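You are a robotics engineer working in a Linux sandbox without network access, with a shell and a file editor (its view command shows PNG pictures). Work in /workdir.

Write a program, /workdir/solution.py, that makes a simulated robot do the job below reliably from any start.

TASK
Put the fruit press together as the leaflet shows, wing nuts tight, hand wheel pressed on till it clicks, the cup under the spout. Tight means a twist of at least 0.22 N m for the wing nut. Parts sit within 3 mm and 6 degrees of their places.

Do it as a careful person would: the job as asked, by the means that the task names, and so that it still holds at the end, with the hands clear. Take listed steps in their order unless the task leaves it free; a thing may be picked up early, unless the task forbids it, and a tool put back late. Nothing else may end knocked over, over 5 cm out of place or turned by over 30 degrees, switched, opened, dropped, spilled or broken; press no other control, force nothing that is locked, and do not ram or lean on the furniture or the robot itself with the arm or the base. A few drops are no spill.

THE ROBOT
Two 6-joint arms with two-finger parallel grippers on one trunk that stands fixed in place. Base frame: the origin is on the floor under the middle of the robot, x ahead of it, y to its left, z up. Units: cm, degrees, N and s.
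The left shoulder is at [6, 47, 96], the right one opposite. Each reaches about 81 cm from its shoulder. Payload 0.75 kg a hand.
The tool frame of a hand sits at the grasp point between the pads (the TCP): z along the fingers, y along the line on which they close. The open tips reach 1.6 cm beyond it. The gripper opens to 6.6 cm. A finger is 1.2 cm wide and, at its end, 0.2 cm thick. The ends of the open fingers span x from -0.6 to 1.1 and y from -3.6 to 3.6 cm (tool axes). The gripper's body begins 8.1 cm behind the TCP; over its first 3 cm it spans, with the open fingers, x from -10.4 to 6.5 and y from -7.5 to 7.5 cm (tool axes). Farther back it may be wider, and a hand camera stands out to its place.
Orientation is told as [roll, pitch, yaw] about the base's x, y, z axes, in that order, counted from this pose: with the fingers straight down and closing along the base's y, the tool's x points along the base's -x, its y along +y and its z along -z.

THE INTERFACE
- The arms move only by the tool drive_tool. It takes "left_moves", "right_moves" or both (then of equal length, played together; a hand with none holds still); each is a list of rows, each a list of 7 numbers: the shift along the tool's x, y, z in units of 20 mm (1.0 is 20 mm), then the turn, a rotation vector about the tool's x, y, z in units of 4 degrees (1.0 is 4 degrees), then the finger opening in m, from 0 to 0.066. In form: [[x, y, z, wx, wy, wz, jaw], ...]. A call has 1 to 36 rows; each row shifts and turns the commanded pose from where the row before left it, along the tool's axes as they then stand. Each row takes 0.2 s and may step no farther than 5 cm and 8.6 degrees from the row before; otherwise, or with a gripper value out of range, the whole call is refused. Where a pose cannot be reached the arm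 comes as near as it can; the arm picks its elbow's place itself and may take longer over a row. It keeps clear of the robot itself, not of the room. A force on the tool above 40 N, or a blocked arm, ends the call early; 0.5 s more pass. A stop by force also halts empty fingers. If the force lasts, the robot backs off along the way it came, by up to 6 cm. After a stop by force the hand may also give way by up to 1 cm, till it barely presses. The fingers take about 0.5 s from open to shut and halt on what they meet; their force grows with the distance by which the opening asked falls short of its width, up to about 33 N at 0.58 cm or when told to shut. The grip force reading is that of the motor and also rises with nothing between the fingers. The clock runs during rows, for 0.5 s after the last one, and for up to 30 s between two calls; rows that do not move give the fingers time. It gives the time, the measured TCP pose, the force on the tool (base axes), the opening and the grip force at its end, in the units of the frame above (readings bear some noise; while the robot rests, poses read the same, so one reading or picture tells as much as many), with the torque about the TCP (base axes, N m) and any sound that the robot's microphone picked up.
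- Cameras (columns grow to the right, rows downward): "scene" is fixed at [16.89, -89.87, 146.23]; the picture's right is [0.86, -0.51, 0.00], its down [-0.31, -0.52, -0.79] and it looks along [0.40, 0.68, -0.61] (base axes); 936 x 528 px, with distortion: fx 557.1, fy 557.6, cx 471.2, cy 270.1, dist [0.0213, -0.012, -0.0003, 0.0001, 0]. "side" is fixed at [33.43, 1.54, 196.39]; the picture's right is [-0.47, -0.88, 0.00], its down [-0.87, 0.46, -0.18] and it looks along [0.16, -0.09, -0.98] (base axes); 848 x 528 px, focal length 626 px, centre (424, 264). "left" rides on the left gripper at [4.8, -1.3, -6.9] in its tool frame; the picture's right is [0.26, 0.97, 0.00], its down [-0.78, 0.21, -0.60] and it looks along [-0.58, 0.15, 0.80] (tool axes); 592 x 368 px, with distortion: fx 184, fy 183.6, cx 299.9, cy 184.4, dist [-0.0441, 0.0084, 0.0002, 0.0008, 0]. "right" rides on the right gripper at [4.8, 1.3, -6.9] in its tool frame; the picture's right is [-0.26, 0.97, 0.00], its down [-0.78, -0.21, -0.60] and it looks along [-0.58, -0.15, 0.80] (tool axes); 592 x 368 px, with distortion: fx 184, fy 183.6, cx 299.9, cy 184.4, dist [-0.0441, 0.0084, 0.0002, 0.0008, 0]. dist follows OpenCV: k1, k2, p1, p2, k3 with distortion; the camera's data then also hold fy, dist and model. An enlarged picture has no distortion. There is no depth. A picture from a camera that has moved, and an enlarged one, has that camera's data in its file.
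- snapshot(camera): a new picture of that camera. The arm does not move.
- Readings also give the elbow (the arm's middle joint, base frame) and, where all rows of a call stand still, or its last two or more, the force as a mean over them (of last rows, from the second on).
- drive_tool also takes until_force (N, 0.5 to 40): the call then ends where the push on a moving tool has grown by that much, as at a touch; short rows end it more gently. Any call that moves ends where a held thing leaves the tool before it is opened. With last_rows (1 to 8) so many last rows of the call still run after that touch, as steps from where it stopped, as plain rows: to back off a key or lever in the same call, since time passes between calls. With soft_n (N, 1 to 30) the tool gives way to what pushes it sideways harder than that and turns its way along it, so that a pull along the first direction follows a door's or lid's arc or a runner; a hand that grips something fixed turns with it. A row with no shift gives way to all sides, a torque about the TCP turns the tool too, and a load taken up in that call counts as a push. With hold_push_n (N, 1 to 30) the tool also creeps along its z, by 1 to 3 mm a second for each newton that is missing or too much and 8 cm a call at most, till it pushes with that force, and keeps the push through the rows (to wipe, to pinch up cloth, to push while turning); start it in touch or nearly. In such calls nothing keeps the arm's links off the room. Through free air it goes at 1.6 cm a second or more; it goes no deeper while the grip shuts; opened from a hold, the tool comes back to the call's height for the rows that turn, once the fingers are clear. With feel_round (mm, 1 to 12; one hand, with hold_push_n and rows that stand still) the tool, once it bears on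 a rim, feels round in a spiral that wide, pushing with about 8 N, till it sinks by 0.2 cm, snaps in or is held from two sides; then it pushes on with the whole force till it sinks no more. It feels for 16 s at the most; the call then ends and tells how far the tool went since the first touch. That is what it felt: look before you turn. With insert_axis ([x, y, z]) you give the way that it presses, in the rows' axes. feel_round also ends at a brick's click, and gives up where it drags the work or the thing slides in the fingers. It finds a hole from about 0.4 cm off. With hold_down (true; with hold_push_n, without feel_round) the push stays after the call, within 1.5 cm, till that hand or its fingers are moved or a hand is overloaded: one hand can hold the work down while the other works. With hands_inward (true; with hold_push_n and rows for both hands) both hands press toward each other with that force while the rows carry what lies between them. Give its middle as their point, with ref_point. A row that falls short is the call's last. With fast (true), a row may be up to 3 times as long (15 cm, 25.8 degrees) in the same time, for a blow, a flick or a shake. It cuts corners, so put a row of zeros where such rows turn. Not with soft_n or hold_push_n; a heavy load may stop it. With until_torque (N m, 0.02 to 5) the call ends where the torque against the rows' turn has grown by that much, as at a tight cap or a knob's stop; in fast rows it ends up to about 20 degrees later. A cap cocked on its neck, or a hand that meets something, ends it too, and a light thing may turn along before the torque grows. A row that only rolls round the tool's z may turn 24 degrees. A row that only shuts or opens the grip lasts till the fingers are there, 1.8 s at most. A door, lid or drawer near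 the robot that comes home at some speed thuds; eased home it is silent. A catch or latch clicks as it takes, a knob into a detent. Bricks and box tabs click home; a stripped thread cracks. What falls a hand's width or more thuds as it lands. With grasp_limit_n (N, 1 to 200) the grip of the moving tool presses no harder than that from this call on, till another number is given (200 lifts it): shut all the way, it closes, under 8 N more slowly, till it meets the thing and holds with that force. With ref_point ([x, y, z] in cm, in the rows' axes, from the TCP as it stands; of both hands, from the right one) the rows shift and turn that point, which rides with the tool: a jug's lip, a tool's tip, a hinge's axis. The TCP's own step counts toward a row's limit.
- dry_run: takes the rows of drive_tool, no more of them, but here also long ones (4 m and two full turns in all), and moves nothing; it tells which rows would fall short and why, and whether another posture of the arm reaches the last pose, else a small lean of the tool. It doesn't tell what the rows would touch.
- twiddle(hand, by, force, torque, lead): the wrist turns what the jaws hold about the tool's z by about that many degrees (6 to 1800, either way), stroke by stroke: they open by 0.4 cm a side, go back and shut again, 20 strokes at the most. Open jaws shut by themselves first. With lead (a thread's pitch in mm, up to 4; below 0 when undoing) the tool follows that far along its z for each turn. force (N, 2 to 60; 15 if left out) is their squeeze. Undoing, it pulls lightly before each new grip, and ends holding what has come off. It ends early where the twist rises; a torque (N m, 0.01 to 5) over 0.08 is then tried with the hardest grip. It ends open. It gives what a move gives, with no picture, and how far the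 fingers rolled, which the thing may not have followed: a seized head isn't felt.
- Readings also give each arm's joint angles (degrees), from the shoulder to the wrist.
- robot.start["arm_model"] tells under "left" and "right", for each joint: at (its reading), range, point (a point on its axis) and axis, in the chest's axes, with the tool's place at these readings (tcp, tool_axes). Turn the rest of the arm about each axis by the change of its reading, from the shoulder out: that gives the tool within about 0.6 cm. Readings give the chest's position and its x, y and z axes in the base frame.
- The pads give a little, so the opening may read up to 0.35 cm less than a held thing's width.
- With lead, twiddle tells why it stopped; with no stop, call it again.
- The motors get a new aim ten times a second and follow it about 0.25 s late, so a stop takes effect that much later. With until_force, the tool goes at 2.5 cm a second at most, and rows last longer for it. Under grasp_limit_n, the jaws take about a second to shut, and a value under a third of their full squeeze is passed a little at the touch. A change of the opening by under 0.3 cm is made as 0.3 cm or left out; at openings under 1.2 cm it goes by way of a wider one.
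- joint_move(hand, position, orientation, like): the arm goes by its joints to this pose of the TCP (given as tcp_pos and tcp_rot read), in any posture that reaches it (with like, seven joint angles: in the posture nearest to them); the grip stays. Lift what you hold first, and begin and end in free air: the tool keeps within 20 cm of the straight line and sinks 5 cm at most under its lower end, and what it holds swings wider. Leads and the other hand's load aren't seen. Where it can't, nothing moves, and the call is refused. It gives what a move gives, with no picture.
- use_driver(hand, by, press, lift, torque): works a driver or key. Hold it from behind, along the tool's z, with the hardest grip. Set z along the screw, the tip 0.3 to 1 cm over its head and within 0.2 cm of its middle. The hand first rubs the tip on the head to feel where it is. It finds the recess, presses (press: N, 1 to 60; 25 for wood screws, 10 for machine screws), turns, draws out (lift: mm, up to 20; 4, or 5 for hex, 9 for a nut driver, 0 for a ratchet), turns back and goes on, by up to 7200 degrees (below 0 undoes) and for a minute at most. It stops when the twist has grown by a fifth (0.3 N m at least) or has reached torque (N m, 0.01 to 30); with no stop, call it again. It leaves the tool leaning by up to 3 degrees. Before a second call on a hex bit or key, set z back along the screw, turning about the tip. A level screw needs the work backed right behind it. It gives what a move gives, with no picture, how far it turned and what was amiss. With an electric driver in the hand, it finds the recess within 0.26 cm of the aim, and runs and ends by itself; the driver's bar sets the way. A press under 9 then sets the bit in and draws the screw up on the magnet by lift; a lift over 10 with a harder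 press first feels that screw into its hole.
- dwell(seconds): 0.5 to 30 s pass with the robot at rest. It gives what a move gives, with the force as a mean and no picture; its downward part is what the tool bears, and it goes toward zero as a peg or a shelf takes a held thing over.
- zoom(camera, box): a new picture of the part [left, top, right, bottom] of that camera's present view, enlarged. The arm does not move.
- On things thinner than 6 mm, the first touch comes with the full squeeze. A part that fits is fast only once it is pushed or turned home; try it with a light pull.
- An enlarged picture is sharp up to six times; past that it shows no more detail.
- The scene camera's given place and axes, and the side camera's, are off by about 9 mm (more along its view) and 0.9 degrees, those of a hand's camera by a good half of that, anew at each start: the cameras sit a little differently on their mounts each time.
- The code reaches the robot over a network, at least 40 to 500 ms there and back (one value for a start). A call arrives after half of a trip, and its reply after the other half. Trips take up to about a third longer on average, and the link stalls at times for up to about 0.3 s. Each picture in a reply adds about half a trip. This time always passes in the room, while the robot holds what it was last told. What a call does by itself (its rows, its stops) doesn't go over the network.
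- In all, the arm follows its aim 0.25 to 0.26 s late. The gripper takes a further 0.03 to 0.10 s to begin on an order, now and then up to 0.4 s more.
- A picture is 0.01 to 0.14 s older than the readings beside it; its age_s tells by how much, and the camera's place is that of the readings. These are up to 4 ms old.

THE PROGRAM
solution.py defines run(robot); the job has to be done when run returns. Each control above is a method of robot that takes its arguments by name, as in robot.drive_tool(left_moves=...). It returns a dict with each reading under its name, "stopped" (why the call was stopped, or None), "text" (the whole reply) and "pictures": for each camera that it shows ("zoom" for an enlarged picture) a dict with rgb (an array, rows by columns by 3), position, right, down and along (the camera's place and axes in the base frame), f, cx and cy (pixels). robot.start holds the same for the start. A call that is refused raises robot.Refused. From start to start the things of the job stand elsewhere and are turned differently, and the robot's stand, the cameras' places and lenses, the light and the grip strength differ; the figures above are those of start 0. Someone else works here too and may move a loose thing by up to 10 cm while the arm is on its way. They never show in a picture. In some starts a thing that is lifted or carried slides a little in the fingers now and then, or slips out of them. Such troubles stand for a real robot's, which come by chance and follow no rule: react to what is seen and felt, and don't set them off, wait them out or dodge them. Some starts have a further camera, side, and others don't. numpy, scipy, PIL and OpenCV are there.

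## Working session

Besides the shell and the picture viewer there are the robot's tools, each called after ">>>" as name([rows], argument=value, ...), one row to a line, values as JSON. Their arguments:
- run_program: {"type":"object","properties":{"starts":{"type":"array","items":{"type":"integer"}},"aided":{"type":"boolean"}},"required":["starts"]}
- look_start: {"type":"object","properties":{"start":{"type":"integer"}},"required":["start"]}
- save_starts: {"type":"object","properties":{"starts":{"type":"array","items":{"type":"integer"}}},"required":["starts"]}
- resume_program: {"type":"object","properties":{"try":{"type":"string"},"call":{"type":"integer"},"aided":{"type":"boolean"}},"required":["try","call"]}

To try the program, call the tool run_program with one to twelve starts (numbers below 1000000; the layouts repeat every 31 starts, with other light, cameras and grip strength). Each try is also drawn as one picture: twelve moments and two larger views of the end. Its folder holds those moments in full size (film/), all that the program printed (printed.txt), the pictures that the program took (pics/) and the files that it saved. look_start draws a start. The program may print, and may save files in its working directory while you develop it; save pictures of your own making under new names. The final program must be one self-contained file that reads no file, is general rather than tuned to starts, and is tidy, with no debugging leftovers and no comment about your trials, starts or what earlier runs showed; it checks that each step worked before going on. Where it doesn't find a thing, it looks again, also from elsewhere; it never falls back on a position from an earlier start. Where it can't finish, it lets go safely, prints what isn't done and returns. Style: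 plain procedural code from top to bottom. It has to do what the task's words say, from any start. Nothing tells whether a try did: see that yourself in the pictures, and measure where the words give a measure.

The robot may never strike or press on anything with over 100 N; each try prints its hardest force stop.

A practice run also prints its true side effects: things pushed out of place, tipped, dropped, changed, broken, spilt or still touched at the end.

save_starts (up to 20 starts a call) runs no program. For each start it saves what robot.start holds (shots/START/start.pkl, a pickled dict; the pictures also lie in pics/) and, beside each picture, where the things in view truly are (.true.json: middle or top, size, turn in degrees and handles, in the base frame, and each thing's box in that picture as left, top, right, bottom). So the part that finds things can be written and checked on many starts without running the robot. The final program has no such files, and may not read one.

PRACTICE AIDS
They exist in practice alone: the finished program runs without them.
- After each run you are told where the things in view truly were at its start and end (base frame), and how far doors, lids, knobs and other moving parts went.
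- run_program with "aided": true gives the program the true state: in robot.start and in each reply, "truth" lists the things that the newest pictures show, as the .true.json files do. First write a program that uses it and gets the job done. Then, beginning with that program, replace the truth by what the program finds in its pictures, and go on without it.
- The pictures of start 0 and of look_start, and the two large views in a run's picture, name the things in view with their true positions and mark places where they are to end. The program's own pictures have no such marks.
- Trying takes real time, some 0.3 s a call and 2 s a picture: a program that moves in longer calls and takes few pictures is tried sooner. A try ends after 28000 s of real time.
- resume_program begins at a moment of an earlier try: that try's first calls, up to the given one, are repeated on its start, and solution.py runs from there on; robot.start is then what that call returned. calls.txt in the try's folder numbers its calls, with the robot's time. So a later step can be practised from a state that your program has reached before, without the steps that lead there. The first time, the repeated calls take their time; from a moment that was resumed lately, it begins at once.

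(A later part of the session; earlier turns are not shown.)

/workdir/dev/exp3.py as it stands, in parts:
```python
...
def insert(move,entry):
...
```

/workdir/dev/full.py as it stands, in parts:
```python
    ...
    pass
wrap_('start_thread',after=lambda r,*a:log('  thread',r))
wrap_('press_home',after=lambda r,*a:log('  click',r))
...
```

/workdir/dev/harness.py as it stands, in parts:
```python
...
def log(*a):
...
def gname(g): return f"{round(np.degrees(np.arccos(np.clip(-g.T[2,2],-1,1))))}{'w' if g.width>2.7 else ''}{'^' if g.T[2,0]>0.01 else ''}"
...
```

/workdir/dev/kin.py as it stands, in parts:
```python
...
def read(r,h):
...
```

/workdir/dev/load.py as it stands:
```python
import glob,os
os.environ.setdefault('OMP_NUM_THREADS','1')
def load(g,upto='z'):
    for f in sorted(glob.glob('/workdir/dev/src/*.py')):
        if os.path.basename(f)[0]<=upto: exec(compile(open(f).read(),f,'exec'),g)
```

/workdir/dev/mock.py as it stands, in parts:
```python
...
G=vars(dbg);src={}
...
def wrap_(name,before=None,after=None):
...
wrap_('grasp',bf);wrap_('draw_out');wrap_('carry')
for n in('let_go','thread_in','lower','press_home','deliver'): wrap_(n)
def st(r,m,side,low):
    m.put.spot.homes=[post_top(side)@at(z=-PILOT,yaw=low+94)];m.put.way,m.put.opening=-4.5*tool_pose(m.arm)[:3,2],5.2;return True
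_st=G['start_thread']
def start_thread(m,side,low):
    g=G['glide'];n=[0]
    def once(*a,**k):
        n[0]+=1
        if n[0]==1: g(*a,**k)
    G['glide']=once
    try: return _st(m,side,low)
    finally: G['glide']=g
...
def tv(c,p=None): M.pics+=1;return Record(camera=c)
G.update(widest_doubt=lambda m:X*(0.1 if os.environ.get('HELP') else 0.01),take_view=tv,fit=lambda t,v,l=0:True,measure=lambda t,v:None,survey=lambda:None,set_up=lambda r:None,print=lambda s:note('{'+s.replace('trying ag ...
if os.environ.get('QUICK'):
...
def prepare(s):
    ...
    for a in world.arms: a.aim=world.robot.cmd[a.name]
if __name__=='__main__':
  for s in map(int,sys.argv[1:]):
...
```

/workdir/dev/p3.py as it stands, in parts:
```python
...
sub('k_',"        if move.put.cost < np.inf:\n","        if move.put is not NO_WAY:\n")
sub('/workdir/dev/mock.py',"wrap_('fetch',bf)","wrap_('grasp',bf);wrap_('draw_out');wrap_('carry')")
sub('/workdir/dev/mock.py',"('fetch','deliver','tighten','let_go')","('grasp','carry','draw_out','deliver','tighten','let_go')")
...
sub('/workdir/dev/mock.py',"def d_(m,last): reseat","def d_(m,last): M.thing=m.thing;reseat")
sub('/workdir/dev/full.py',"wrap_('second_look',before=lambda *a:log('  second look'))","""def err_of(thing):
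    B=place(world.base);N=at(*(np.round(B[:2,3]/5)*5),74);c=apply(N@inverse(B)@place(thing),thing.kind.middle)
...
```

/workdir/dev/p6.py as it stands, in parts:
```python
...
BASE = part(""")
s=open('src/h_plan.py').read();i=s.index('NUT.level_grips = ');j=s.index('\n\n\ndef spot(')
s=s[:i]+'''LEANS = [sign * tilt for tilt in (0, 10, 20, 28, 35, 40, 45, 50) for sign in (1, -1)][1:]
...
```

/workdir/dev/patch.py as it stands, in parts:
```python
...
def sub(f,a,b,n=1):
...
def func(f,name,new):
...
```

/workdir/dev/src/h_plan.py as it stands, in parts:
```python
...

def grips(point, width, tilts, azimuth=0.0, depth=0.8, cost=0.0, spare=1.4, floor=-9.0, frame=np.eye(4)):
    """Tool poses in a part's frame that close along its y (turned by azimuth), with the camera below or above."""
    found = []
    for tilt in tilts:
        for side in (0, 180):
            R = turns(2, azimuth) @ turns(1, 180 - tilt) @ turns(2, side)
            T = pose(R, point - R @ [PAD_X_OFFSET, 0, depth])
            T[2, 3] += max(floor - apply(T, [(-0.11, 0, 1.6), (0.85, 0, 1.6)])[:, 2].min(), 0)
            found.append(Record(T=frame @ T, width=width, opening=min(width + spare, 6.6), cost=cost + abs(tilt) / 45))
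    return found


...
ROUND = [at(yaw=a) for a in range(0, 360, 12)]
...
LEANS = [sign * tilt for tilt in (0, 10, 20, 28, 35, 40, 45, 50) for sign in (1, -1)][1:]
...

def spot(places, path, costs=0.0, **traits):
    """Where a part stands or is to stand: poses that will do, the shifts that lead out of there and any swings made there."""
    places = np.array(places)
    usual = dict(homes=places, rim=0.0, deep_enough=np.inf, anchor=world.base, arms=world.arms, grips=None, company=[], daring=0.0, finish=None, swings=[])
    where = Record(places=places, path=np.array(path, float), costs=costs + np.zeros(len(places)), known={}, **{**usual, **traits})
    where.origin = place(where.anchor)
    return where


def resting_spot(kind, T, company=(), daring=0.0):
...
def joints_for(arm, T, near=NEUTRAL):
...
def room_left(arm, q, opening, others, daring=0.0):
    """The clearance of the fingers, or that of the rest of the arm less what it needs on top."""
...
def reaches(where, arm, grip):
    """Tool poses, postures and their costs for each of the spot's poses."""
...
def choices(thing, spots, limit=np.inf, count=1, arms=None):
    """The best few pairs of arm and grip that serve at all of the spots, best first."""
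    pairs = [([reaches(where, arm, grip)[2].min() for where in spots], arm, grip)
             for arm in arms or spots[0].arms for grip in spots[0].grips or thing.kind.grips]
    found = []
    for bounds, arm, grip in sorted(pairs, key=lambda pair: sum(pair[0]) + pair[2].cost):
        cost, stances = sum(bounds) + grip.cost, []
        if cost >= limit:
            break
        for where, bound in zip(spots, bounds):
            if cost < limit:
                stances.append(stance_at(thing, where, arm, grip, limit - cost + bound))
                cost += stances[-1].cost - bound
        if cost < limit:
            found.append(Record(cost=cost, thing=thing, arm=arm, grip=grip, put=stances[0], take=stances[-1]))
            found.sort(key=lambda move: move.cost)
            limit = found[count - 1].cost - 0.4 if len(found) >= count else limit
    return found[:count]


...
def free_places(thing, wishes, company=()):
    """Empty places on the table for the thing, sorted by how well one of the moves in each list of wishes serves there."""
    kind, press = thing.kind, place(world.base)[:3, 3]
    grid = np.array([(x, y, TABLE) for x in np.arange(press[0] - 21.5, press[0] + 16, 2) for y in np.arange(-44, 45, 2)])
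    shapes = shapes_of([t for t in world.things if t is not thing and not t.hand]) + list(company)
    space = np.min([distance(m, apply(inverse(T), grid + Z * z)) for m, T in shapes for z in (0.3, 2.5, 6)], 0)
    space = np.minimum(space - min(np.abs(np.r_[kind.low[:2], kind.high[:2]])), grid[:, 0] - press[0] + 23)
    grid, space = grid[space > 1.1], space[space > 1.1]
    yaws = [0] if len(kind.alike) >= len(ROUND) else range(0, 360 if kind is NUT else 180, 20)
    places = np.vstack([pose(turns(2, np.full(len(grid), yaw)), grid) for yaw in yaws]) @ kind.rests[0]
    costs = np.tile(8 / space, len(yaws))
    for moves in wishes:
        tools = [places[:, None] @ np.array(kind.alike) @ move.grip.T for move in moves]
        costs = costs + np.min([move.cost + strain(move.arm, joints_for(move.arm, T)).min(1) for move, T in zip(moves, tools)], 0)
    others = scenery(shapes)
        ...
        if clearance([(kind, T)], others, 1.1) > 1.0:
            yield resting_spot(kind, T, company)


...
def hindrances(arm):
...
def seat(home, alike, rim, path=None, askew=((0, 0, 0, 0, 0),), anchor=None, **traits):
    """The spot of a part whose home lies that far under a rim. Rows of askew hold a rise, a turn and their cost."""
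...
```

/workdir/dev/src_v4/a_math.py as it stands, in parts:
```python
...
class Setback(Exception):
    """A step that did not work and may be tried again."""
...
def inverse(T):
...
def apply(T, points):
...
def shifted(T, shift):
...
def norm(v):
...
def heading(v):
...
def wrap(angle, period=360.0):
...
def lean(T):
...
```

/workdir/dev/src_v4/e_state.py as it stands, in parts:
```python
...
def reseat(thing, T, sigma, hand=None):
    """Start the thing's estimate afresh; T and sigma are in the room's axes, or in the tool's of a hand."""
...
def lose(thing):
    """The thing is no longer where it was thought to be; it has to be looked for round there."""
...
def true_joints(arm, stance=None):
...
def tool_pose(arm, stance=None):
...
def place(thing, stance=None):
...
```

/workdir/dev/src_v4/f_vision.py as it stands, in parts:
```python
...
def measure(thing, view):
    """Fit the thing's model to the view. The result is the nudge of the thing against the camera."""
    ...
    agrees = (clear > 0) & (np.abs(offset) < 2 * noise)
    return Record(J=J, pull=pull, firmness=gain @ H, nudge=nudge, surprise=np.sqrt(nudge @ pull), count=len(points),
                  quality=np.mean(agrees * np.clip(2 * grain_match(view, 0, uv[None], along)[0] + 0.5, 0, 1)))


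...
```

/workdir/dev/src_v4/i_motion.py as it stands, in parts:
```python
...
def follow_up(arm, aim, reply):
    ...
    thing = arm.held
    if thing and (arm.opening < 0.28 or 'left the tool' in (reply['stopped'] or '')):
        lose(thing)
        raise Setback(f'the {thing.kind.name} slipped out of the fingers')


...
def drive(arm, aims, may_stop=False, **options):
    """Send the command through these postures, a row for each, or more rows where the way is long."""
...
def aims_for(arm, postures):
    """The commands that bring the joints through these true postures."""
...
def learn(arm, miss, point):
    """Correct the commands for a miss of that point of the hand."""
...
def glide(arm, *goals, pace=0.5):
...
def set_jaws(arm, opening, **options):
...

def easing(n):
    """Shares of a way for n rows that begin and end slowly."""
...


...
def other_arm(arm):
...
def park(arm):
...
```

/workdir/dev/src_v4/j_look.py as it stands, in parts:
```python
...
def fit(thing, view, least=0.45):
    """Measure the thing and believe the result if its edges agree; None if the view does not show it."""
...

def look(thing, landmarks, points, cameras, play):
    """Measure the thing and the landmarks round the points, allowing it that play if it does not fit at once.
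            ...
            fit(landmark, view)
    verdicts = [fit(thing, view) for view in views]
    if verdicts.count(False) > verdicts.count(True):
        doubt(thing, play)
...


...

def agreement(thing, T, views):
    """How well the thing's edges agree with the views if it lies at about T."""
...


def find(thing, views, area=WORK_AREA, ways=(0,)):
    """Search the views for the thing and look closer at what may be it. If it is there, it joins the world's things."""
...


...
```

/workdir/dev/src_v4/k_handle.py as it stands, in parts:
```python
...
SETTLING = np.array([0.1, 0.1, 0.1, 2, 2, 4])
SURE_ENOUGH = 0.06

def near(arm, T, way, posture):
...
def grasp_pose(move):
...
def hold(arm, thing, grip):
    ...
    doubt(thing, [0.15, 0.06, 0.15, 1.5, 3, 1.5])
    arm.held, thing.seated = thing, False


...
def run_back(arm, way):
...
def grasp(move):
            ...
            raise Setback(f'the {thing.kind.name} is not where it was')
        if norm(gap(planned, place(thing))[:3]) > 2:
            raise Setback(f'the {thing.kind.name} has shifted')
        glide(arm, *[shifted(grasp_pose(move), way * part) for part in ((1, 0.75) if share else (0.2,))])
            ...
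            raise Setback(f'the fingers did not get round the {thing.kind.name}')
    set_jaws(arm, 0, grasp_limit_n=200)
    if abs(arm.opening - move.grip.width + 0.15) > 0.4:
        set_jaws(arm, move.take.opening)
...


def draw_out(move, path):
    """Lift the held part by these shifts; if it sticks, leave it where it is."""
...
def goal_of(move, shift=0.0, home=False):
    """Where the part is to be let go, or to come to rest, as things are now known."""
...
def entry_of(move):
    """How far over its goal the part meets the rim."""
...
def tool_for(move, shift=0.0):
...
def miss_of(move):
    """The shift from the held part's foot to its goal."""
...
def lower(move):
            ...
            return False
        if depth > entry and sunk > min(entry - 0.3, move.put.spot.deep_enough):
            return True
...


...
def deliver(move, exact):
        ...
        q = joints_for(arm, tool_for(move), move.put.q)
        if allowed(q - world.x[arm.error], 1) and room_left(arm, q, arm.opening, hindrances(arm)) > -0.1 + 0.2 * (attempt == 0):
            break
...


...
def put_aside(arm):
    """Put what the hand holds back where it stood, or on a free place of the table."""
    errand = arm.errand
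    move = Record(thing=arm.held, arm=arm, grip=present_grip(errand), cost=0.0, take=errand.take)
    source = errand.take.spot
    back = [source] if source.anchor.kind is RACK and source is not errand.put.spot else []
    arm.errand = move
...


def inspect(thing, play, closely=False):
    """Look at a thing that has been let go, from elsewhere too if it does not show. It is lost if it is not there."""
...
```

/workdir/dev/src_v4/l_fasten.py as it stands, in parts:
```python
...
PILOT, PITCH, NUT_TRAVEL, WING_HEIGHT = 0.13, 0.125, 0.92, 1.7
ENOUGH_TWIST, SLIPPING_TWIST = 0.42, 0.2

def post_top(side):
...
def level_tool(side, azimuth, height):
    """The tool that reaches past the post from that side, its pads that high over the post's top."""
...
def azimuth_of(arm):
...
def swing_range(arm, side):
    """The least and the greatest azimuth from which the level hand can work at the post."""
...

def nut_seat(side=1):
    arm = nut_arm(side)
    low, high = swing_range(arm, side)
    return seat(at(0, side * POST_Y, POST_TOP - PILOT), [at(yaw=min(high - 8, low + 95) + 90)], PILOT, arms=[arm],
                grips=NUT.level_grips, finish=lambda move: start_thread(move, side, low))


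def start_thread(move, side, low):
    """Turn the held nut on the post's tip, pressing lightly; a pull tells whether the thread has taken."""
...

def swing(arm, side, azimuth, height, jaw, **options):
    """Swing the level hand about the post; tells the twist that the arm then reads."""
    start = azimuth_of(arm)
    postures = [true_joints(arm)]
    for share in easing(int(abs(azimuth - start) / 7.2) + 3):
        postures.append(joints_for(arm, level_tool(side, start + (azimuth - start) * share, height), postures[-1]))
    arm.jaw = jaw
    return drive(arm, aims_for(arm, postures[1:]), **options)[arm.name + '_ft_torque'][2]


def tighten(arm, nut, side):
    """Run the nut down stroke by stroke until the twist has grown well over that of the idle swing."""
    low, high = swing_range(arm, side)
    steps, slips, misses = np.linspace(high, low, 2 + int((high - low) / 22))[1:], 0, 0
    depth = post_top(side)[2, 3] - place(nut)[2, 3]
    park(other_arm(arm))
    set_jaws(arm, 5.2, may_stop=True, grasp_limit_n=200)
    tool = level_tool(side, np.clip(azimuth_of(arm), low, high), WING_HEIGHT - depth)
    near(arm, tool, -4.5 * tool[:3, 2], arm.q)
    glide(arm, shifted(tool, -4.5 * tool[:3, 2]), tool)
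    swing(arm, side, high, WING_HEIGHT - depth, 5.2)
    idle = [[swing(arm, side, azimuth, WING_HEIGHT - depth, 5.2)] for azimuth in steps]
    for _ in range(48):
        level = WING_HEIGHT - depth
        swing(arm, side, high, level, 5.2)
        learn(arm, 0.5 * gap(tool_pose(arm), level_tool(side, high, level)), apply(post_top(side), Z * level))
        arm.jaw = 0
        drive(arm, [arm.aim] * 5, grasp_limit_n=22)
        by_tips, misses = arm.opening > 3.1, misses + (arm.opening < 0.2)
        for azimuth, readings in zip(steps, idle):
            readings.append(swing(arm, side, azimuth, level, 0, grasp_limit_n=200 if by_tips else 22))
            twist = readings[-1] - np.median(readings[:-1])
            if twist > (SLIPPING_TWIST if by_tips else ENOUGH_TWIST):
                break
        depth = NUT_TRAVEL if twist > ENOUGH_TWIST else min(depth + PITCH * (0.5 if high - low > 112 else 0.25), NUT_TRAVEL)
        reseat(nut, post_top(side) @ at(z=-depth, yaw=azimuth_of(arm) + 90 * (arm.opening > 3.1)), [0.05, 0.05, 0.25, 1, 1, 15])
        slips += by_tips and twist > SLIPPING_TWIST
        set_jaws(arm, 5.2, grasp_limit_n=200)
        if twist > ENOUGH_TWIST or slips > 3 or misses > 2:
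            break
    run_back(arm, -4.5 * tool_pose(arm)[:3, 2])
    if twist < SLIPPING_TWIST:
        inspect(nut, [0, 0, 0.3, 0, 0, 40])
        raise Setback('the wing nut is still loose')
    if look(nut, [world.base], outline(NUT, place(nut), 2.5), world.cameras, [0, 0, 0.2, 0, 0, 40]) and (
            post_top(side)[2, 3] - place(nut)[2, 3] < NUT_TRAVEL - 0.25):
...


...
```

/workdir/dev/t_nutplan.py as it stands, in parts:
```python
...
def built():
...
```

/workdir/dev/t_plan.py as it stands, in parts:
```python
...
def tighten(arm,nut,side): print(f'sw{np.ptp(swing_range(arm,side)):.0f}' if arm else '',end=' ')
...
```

```bash
cd /workdir/dev; cat > p7.py <<'E'
from patch import *
sub('h_',"""            T[2, 3] += max(floor - apply(T, [(-0.11, 0, 1.6), (0.85, 0, 1.6)])[:, 2].min(), 0)
""","""            short = floor - apply(T, [(-0.11, 0, 1.6), (0.85, 0, 1.6)])[:, 2].min()
            T = shifted(T, R[:, 2] * short / R[2, 2]) if short > 0 else T
""")
s=open('src/h_plan.py').read();i=s.index('LEANS = ');j=s.index('\n\n\ndef spot(')
s=s[:i]+'''LEANS = (0, 10, -10, 20, -20, 28, -28, 35, -35, 40, -40, 45, -45, 50, -50)
NUT.square_grips = (grips([0, -0.55, 0.84], 3.6, LEANS, 90, 0, 0, 1.2, 0.22, inverse(FLAT)) +
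                    grips([0, -0.2, 0.66], 3.6, LEANS, 90, 0, 1, 1.2, 0.2, inverse(PRONE)) +
                    [g for roll in (8, -8) for g in grips([0, -0.55, 0.84], 3.6, LEANS[:9], 90, 0, 2, 1, 0.72, inverse(FLAT @ at(yaw=roll)))])
NUT.grips = NUT.square_grips + [g for skew, x, y in ((10, 0, -0.55), (20, 0, -0.55), (30, -0.4, -0.15), (40, -0.4, -0.15)) for side in (1, -1)
                                for g in grips([x * side, y, 0.84], 3.6, LEANS, 90 + skew * side, 0, 1 + skew / 9, 1.4, 0.22, inverse(FLAT))]'''+s[j:]
open('src/h_plan.py','w').write(s)

func('l_','nut_seat','''def nut_seat(side=1):
    return seat(at(0, side * POST_Y, POST_TOP - PILOT), ROUND, PILOT, grips=NUT.square_grips, finish=lambda move: start_thread(move, side),
                swings=[about_post(side, share * FIRST_TURN) for share in (1 / 3, 2 / 3, 1)])


def about_post(side, turn):
    """The motion that screws a nut that far down the post."""
    return post_top(side) @ at(yaw=-turn) @ inverse(post_top(side))''')
func('l_','start_thread','''def start_thread(move, side):
    """Turn the held nut on the post's tip, pressing lightly; a pull tells whether the thread has taken."""
    arm = move.arm
    arc = [shifted(about_post(side, turn) @ tool_pose(arm), -0.4 * Z) for turn in np.linspace(0, FIRST_TURN, 24)]
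    glide(arm, *arc)
    down = tool_pose(arm)
    glide(arm, shifted(down, Z * 0.9))
    if tool_pose(arm)[2, 3] - down[2, 3] < 0.35:
        move.put.spot.homes = about_post(side, FIRST_TURN) @ np.array(move.put.spot.homes)
        return True
    glide(arm, *[shifted(T, Z * 1.3) for T in arc[::-1]])
    return False''')
sub('l_',"ENOUGH_TWIST, SLIPPING_TWIST = 0.42, 0.2","ENOUGH_TWIST, SLIPPING_TWIST, FIRST_TURN = 0.42, 0.2, 66")
func('l_','swing','''def swing(arm, side, azimuth, height, jaw, **options):
    """Swing the level hand about the post, or about the nut where it has hold of it; tells the twist that the arm then reads."""
    start, postures = azimuth_of(arm), [true_joints(arm)]
    drawn = gap(level_tool(side, start, height), tool_pose(arm))[:3] * [1, 1, 0] * (0.2 < arm.opening < 4)
    for share in easing(int(abs(azimuth - start) / 7.2) + 3):
        postures.append(joints_for(arm, shifted(level_tool(side, start + (azimuth - start) * share, height), drawn), postures[-1]))
    arm.jaw = jaw
    reply = drive(arm, aims_for(arm, postures[1:]), jaw == 0, **options)
    return np.nan if reply['stopped'] else reply[arm.name + '_ft_torque'][2]''')
func('l_','tighten','''def tighten(arm, nut, side):
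    """Run the nut down stroke by stroke until the twist has twice grown well over that of the idle swing."""
    low, high = swing_range(arm, side)
    steps, stops, misses = np.linspace(high, low, 2 + int((high - low) / 22))[1:], 0, 0
    depth = post_top(side)[2, 3] - place(nut)[2, 3]
    park(other_arm(arm))
    set_jaws(arm, 5.2, may_stop=True, grasp_limit_n=200)
    tool = level_tool(side, np.clip(azimuth_of(arm), low, high), WING_HEIGHT - depth)
    near(arm, tool, -4.5 * tool[:3, 2], arm.q)
    glide(arm, shifted(tool, -4.5 * tool[:3, 2]), tool)
    swing(arm, side, high, WING_HEIGHT - depth, 5.2)
    idle = [[swing(arm, side, azimuth, WING_HEIGHT - depth, 5.2)] for azimuth in steps]
    for _ in range(48):
        level = WING_HEIGHT - depth
        swing(arm, side, high, level, 5.2)
        learn(arm, 0.5 * gap(tool_pose(arm), level_tool(side, high, level)), apply(post_top(side), Z * level))
        while shut(arm, 22)['stopped'] and misses < 3:
            misses += 0.1
        by_tips, misses = arm.opening > 3.1, misses + (arm.opening < 0.2)
        for azimuth, readings in zip(steps, idle):
            reading = swing(arm, side, azimuth, level, 0, grasp_limit_n=200 if by_tips else 22)
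            twist = reading - np.median(readings)
            if not twist < (SLIPPING_TWIST if by_tips else ENOUGH_TWIST):
                break
            readings.append(reading)
        stops = stops + (2 if twist > ENOUGH_TWIST else 1) if twist > (SLIPPING_TWIST if by_tips else ENOUGH_TWIST) else 0
        depth = min(depth + PITCH * (0.5 if high - low > 112 else 0.25), NUT_TRAVEL)
        reseat(nut, post_top(side) @ at(z=-depth, yaw=azimuth_of(arm) + 90 * (arm.opening > 3.1)), [0.05, 0.05, 0.25, 1, 1, 15])
        set_jaws(arm, 5.2, may_stop=True, grasp_limit_n=200)
        if stops > 3 or misses > 2:
            break
    run_back(arm, -4.5 * tool_pose(arm)[:3, 2])
    inspect(nut, [0, 0, 0.3, 0, 0, 20], stops < 4)
    if stops < 4 or post_top(side)[2, 3] - place(nut)[2, 3] < NUT_TRAVEL - 0.3:
        raise Setback('the wing nut is still loose')''')
sub('i_','''def easing(n):''','''def shut(arm, force=200):
    """Close the jaws while the arm keeps its command, and any push that goes with it."""
    arm.jaw = 0
    return drive(arm, [arm.aim] * 5, True, grasp_limit_n=force)


def easing(n):''')
sub('i_','''    if thing and (arm.opening < 0.28 or 'left the tool' in (reply['stopped'] or '')):
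        lose(thing)
        raise Setback(f'the {thing.kind.name} slipped out of the fingers')
''','''    if thing and arm.opening < 0.08:
        lose(thing)
        raise Setback(f'the {thing.kind.name} slipped out of the fingers')
    if thing and abs(arm.opening - arm.width) > 0.45:
        arm.width = arm.opening
        raise Setback(f'the {thing.kind.name} has turned in the fingers')
''')
sub('k_',"    arm.held, thing.seated = thing, False\n","    arm.held, arm.width, thing.seated = thing, arm.opening, False\n")
sub('k_',"""    set_jaws(arm, 0, grasp_limit_n=200)
""","""    if thing.kind is NUT:
        glide(arm, shifted(grasp_pose(move), -0.7 * Z))
        shut(arm)
    else:
        set_jaws(arm, 0, grasp_limit_n=200)
""")
sub('k_',"""        if norm(gap(planned, place(thing))[:3]) > 2:
""","""        if norm(gap(planned, place(thing)) * [1, 1, 1, 0.2, 0.2, 0.1]) > 2.5:
""")
sub('j_',"""    verdicts = [fit(thing, view) for view in views]
    if verdicts.count(False) >""","""    if thing.kind is NUT and not thing.hand:
        turn_nut(thing, views)
    verdicts = [fit(thing, view) for view in views]
    if verdicts.count(False) >""")
sub('j_','''def look(thing, landmarks''','''def agreement(thing, T, views, sigma=STANDING):
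    """How well the thing's edges agree with the views if it lies at about T."""
    before = thing.T, world.x.copy(), world.P.copy()
    reseat(thing, T, sigma)
    fits = [found for found in (measure(thing, view) for view in views) if found and found.count > 30]
    thing.T, world.x, world.P = before
    return np.average([found.quality for found in fits], weights=[found.scale for found in fits]) if fits else 0


def turn_nut(nut, views):
    """A lying nut rolls onto one wing or the other and a standing one spins: see which of its poses fits best."""
    T, sigma = place(nut), [0.25, 0.25, 0.02, 0.1, 0.1, 6]
    if abs(wrap(lean(T), 180)) < 20:
        poses, sigma = [T @ at(yaw=a) for a in range(0, 180, 20)], [0.1, 0.1, 0.15, 1, 1, 8]
    else:
        ground = at(*T[:2, 3], TABLE, heading(T[:3, 2]) + 90) @ at(y=-0.9)
        poses = [max(ground @ rest @ np.array(NUT.alike), key=lambda other: np.sum(other * T)) for rest in NUT.rests[:4]]
    best = max(poses, key=lambda other: agreement(nut, other, views, sigma))
    if norm(gap(T, best)[3:]) > 10:
        reseat(nut, best, sigma)


def look(thing, landmarks''')
s=open('src/j_look.py').read();i=s.rindex('def agreement(');j=s.index('def find(')
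open('src/j_look.py','w').write(s[:i]+s[j:])
sub('f_',"surprise=np.sqrt(nudge @ pull), count=len(points),","surprise=np.sqrt(nudge @ pull), count=len(points), scale=min(scale, 60),")
sub('k_','''    errand = arm.errand
''','''    errand = arm.errand
    if norm(miss_of(errand)[:2]) < 1 and -miss_of(errand)[2] < entry_of(errand) + 0.5:
        draw_out(errand, [Z * (entry_of(errand) + 1.5 + miss_of(errand)[2])])
''')
E
python p7.py; python - <<'E'
import sys;sys.path.insert(0,'/workdir/dev')
from t_plan import *
for g in NUT.square_grips[:30:6]:
    T=FLAT@g.T;print(gname(g),apply(T,[(-.11,0,1.59),(.85,0,1.59)]).round(2).tolist())
for g in NUT.square_grips[30:60:4]:
    T=PRONE@g.T;print(gname(g),apply(T,[(-.11,0,1.59),(.85,0,1.59)]).round(2).tolist())
print(apply(PRONE,[(1.72,0,.85),(1.75,0,2.07)]))
for g in NUT.square_grips[60::9]:
  for r in NUT.rests[1:3]:
    T=r@g.T;print(gname(g),apply(T,[(.37,y,1.59) for y in (-2.5,-1.75,1.75,2.5)])[:,2].round(2).tolist(),apply(r,[(1.75,0,1.5),(-1.75,0,1.5)])[:,2])
E
```

```text
90w^ [[0.0, -0.06, 0.23], [-0.0, -1.02, 0.23]]
70w^ [[0.0, 0.07, 0.56], [-0.0, -0.83, 0.23]]
118w^ [[0.0, -0.32, 0.23], [-0.0, -1.17, 0.68]]
50w^ [[0.0, 0.09, 0.84], [-0.0, -0.65, 0.23]]
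135w^ [[0.0, -0.47, 0.23], [-0.0, -1.15, 0.91]]
119w^ [[0.0, 0.29, 0.21], [-0.0, -0.67, 0.21]]
129w^ [[0.0, 0.22, 0.21], [-0.0, -0.73, 0.38]]
139w^ [[0.0, 0.16, 0.21], [-0.0, -0.74, 0.54]]
147w^ [[0.0, 0.12, 0.21], [-0.0, -0.73, 0.66]]
154w^ [[0.0, 0.08, 0.21], [-0.0, -0.7, 0.76]]
159w^ [[0.0, 0.06, 0.21], [-0.0, -0.68, 0.82]]
164w^ [[0.0, 0.04, 0.21], [-0.0, -0.64, 0.89]]
169w^ [[0.0, 0.02, 0.21], [-0.0, -0.6, 0.94]]
[[ 1.72  0.15  0.85]
 [ 1.75 -0.92  0.27]]
90w^ [1.25, 1.1, 0.37, 0.21] [1.44 0.24]
90w^ [-0.43, -0.08, 1.56, 1.92] [0.24 1.44]
110w [0.37, 0.53, 1.26, 1.41] [1.44 0.24]
110w [2.06, 1.71, 0.07, -0.29] [0.24 1.44]
90w^ [1.92, 1.56, -0.08, -0.43] [1.44 0.24]
90w^ [0.21, 0.37, 1.1, 1.25] [0.24 1.44]
110w [-0.29, 0.07, 1.71, 2.06] [1.44 0.24]
110w [1.41, 1.26, 0.53, 0.37] [0.24 1.44]
```

```bash
cd /workdir/dev; cat > p8.py <<'E'
from patch import *
sub('l_','''        while shut(arm, 22)['stopped'] and misses < 3:
            misses += 0.1
        by_tips, misses = arm.opening > 3.1, misses + (arm.opening < 0.2)
        for azimuth, readings in zip(steps, idle):
            reading = swing(arm, side, azimuth, level, 0, grasp_limit_n=200 if by_tips else 22)
            twist = reading - np.median(readings)
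            if not twist < (SLIPPING_TWIST if by_tips else ENOUGH_TWIST):
                break
            readings.append(reading)
        stops = stops + (2 if twist > ENOUGH_TWIST else 1) if twist > (SLIPPING_TWIST if by_tips else ENOUGH_TWIST) else 0
        depth = min(depth + PITCH * (0.5 if high - low > 112 else 0.25), NUT_TRAVEL)
''','''        if shut(arm, 22)['stopped']:
            shut(arm, 22)
        by_tips, misses = arm.opening > 3.1, misses + (arm.opening < 0.1)
        for azimuth, readings in zip(steps, idle):
            reading = swing(arm, side, azimuth, level, 0, grasp_limit_n=200 if by_tips else 22)
            twist = reading - np.median(readings)
            if not twist < (SLIPPING_TWIST if by_tips else ENOUGH_TWIST):
                break
            readings.append(reading)
        slips += by_tips and twist > SLIPPING_TWIST
        tight = twist > ENOUGH_TWIST or slips > 3
        depth = NUT_TRAVEL if tight else min(depth + PITCH * (0.5 if high - low > 112 else 0.25), NUT_TRAVEL)
''')
sub('l_','''        if stops > 3 or misses > 2:
            break
    run_back(arm, -4.5 * tool_pose(arm)[:3, 2])
    inspect(nut, [0, 0, 0.3, 0, 0, 20], stops < 4)
    if stops < 4 or post_top(side)[2, 3] - place(nut)[2, 3] < NUT_TRAVEL - 0.3:
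''','''        if tight or misses > 2:
            break
    run_back(arm, -4.5 * tool_pose(arm)[:3, 2])
    inspect(nut, [0, 0, 0.3, 0, 0, 20])
    if not tight or post_top(side)[2, 3] - place(nut)[2, 3] < NUT_TRAVEL - 0.25:
''')
sub('l_',"steps, stops, misses =","steps, slips, misses =")
sub('l_',"has twice grown well","has grown well")
sub('/workdir/dev/mock.py','''def st(r,m,side,low):
    m.put.spot.homes=[post_top(side)@at(z=-PILOT,yaw=low+94)];m.put.way,m.put.opening=-4.5*tool_pose(m.arm)[:3,2],5.2;return True
''','')
sub('/workdir/dev/mock.py','def start_thread(m,side,low):','def start_thread(m,side):')
sub('/workdir/dev/mock.py','_st(m,side,low)','_st(m,side)')
sub('/workdir/dev/mock.py','G.update(widest_doubt=','G.update(turn_nut=lambda *a:0,widest_doubt=')
E
python p8.py; cat dbg.py | head -20; cat > t_nutq.py <<'E'
# planning of the nuts only, press built
import os;os.environ['QUICK']='1'
from mock import *
from t_nutplan import built
for s in map(int,sys.argv[1:]):
    prepare(s);built();t0=time.process_time();print(s,end=' ')
    for side in (1,-1):
        try:
            for k in range(4):
                m,last=G['choose_move'](NUT,lambda:nut_seat(side));reseat(m.thing,goal_of(m,home=True),STANDING)
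                if last: m.thing.seated=True;print(f'{m.arm.name[0]}{gname(m.grip)}:{m.cost:.0f} |',end=' ');break
                if m.thing.kind is NUT: reseat(m.thing,place(m.thing)@at(yaw=20*(-1)**s),STANDING)
        except Setback as e: print('NONE |',end=' ')
    print(round(time.process_time()-t0),'s',flush=True)
E
(python t_nutq.py $(seq 0 2 30) > /tmp/a.txt 2>&1 &) ; python t_nutq.py $(seq 1 2 30) > /tmp/b.txt 2>&1; sleep 20; sort -n /tmp/a.txt /tmp/b.txt
```

```text
from load import load
load(globals())
import pickle,time,os,sys
from show import grid
np.set_printoptions(precision=2,suppress=True,linewidth=200)
_mv=make_view
def make_view(camera,picture):
    v=_mv(camera,picture);v.rgb=picture['rgb'];return v
def draw(v,things,scale=1,crop=None):
    im=v.rgb.copy() if scale==1 else cv2.resize(v.rgb,None,fx=scale,fy=scale,interpolation=cv2.INTER_CUBIC)
    for t in things:
        P,D=visible_marks(t,v.camera,v.lens,v.stance,2000)
        uv=project(v.lens,apply(inverse(place(v.camera,v.stance)),P))
        for u in (uv+0.5)*scale-0.5: cv2.circle(im,(int(u[0]*16),int(u[1]*16)),8,(255,0,255),-1,cv2.LINE_AA,4)
    return im
def survey_views(s,run='015'):
    o,t=pickle.load(open(f'/workdir/runs/{run}_start{s}/survey.pkl','rb'))
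    set_up(Record(start=pickle.load(open(f'/workdir/shots/{s}/start.pkl','rb'))))
    V=[]
    for c,r,p in o:
0 l79w:3 | NONE | 6 s
1 l91w:2 | r91w:5 | 1 s
2 l69w^:4 | r91w:4 | 1 s
3 l99w:4 | r80w:5 | 3 s
4 l55w^:8 | r84w^:4 | 1 s
5 l99w:4 | nut:l91w^:10> r90w:8 | 27 s
6 l79w^:4 | r99w:5 | 2 s
7 l74w:4 | r80w:8 | 1 s
8 l74w:4 | r99w:4 | 1 s
9 l91w:4 | r79w:3 | 2 s
10 l100w:8 | r70w:6 | 3 s
11 l74w:5 | r79w:3 | 2 s
12 l110w:6 | r90w:6 | 3 s
13 nut:r109w^:16> l100w:7 | r69w:4 | 51 s
14 l99w:4 | nut:r111w^:23> r90w^:7 | 53 s
15 l118w:10 | r79w:3 | 11 s
16 l100w:5 | nut:l118w^:16> r90w^:7 | 97 s
17 l91w:2 | r74w:4 | 1 s
19 l79w:3 | r74w:4 | 1 s
21 r74w:4 | NONE | 8 s
23 l84w:3 | r74w^:5 | 2 s
25 l110w:6 | r99w:4 | 2 s
27 l74w:4 | nut:l62w:13> r100w:8 | 37 s
29 l99w:3 | r91w^:3 | 1 s
```

```bash
cd /workdir/dev; pkill -f t_nutq; cat > p9.py <<'E'
from patch import *
sub('h_',"spare=1.4, floor=-9.0, frame=np.eye(4)):","spare=1.4, floor=-9.0, frame=np.eye(4), up=np.zeros(3)):")
sub('h_','''with the camera below or above."""''','''with the camera below or above.
    They may be meant for a part that lies with the direction up on top."""''')
sub('h_',"cost=cost + abs(tilt) / 45))","cost=cost + abs(tilt) / 45, up=up))")
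s=open('src/h_plan.py').read();i=s.index('NUT.square_grips = ');j=s.index('\n\n\ndef spot(')
s=s[:i]+'''NUT.square_grips = (grips([0, -0.55, 0.84], 3.6, LEANS, 90, 0, 0, 1.2, 0.25, inverse(FLAT), Y) +
                    grips([0, -0.2, 0.66], 3.6, LEANS, 90, 0, 0, 1.2, 0.25, inverse(PRONE), PRONE[2, :3]) +
                    [g for side in (1, -1) for g in grips([0, -0.55, 0.84], 3.6, LEANS, 90, 0, 0, 1, 0.78, inverse(FLAT @ at(yaw=8 * side)),
                                                          (FLAT @ at(yaw=20 * side))[2, :3])])
NUT.grips = NUT.square_grips + [g for skew, x, y in ((10, 0, -0.55), (20, 0, -0.55), (30, -0.4, -0.15), (40, -0.4, -0.15)) for side in (1, -1)
                                for g in grips([x * side, y, 0.84], 3.6, LEANS, 90 + skew * side, 0, 1 + skew / 9, 1.4, 0.25, inverse(FLAT), Y)]'''+s[j:]
open('src/h_plan.py','w').write(s)
sub('h_','''    pairs = [([reaches(where, arm, grip)[2].min() for where in spots], arm, grip)
             for arm in arms or spots[0].arms for grip in spots[0].grips or thing.kind.grips]
''','''    every = spots[0].grips or thing.kind.grips
    suited = [grip for grip in every if (spots[-1].places[:, 2, :3] @ grip.up).max() > 0.98]
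    pairs = [([reaches(where, arm, grip)[2].min() for where in spots], arm, grip) for arm in arms or spots[0].arms for grip in suited or every]
''')
E
python p9.py; (QUICK=1 python mock.py $(seq 0 2 30) > /tmp/a.txt 2>&1 &) ; QUICK=1 timeout 570 python mock.py $(seq 1 2 30) > /tmp/b.txt 2>&1; sort -n /tmp/a.txt /tmp/b.txt | ./q.sh
```

```text
0 [ 60. -10.] str:l12:5> sta:r82w:11 sta:r33:12 sta:l0w:7> sta:l12w:6> sta:l12w:8> NO-nut   142 s 
1 [50.  5.]  53 s 
2 [55. -5.]  119 s 
3 [50. -5.] sle:l50:7>  93 s 
4 [ 50. -10.] sta:l0:6> nut:r100w:17>  169 s 
5 [50. -5.] nut:l90w^:16>  162 s 
6 [ 60. -10.] str:l12:5> sta:r58w:10 sta:r74w:11 sta:r33:13 sta:l0:6> sta:l0:6> sta:l12:8>  125 s 
7 [65.  5.] sta:l82w:16 sta:l74w:12 sta:l74:17 sta:l66w:11 cup:l33w:6>! hoo:r32:17> nut:r90w:17> whe:r0:7>  95 s 
8 [ 55. -10.] str:l0:4> 
9 [55.  0.]  110 s 
```

```bash
cd /workdir/dev; pkill -f mock.py; sed -i "s/^if __name__=='__main__':\$/if os.environ.get('SKIP'): G['STEPS']=[s for s in G['STEPS'] if not any(x in s[0] for x in os.environ['SKIP'].split(','))]\nif __name__=='__main__':/" mock.py; (SKIP=strainer,staves,hoop python mock.py 14 > /tmp/a.txt 2>&1 &); SKIP=strainer,staves,hoop python mock.py 10 12; sleep 5; cat /tmp/a.txt
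```

```text
10 [55.  5.] {no arm can bring the sleeve to its place sleeve@choose_move} {no arm can bring the sleeve to its place sleeve@choose_move} {no arm can bring the sleeve to its place sleeve@choose_move} {giving up: the sleeve could not be put in its place; not done: the right sleeve, the yoke, the left wing nut, the right wing nut, the hand wheel, the cup sleeve@} | 24 calls 153 rows 18 pics 50 s 
12 [ 55. -10.] sw112 sw116 | 200 calls 1386 rows 88 pics 26 s {'nut:fing/table@glide<grasp': -0.5, 'nut:fing/table@shut<grasp': -0.5}
14 [ 50. -10.] sw132 /workdir/dev/src/i_motion.py:8: UserWarning: Gimbal lock detected. Setting third angle to zero since it is not possible to uniquely determine all angles.
  reply = getattr(world.robot, control)(**arguments)
nut:r111w^:25> {the nut sits badly in the fingers nut@carry>deliver} {there is no place to put down the nut nut@tidy_up>put_aside} {there is no place to put down the nut nut@tidy_up>put_aside} {giving up: the nut could not be put in its place; not done: the right wing nut, the hand wheel, the cup nut@fasten} | 128 calls 891 rows 56 pics 51 s {'nut:fing/table@glide<grasp': -0.5, 'nut:fing/table@shut<grasp': -0.5}/workdir/dev/src/i_motion.py:8: UserWarning: Gimbal lock detected. Setting third angle to zero since it is not possible to uniquely determine all angles.
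  reply = getattr(world.robot, control)(**arguments)
```

```bash
cd /workdir/dev; cat > p10.py <<'E'
from patch import *
sub('h_',"            yield resting_spot(kind, T, company)","            yield resting_spot(kind, T, company, 0.3 * (kind is NUT))")
sub('k_',"room_left(arm, q, arm.opening, hindrances(arm)) > -0.1","room_left(arm, q, arm.opening, hindrances(arm), where.daring) > -0.1")
sub('k_',"if depth > entry and sunk > min(entry - 0.3, move.put.spot.deep_enough):","if depth > entry and min(entry - 0.3, move.put.spot.deep_enough) < sunk < depth - 0.15:")
sub('k_',"-0.7 * Z))\n        shut","-Z * TO_TABLE))\n        shut")
sub('k_',"SURE_ENOUGH = 0.06","SURE_ENOUGH, TO_TABLE = 0.06, 0.7")
sub('/workdir/dev/mock.py','G.update(turn_nut=','import warnings;warnings.simplefilter("ignore")\nG.update(TO_TABLE=0.3,turn_nut=')
sub('/workdir/dev/mock.py',"for n in('let_go','thread_in','lower','press_home','deliver'): wrap_(n)","""for n in('let_go','thread_in','press_home','deliver'): wrap_(n)
def lower(m): G['glide'](m.arm,tool_for(m,-Z*(0.2+goal_of(m)[2,3]-goal_of(m,home=True)[2,3])));return True
G['lower']=lower;wrap_('lower')""")
sub('/workdir/dev/full.py',"wrap_('start_thread',","""wrap_('turn_nut',after=lambda r,t,v:log('  nut pose',place(t)[:3,3],f'lean {lean(place(t)):.0f} roll {np.degrees(np.arcsin(place(t)[2,0])):.0f} yaw {heading(place(t)[:3,0]):.0f}'))
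wrap_('start_thread',""")
E
python p10.py; SKIP=strainer,staves,hoop,left\ sleeve,right\ sl python mock.py 14; echo "SKIP=('strainer','staves','hoop')" > cfg.py
```

```text
14 [ 50. -10.] sw132 nut:r111w^:18> sw120 | 172 calls 1181 rows 68 pics 42 s {'nut:fing/table@glide<lower': -0.2, 'nut:fing/table@rest<let_go': -0.2, 'nut:fing/table@set_jaws<let_go': -0.2}
```

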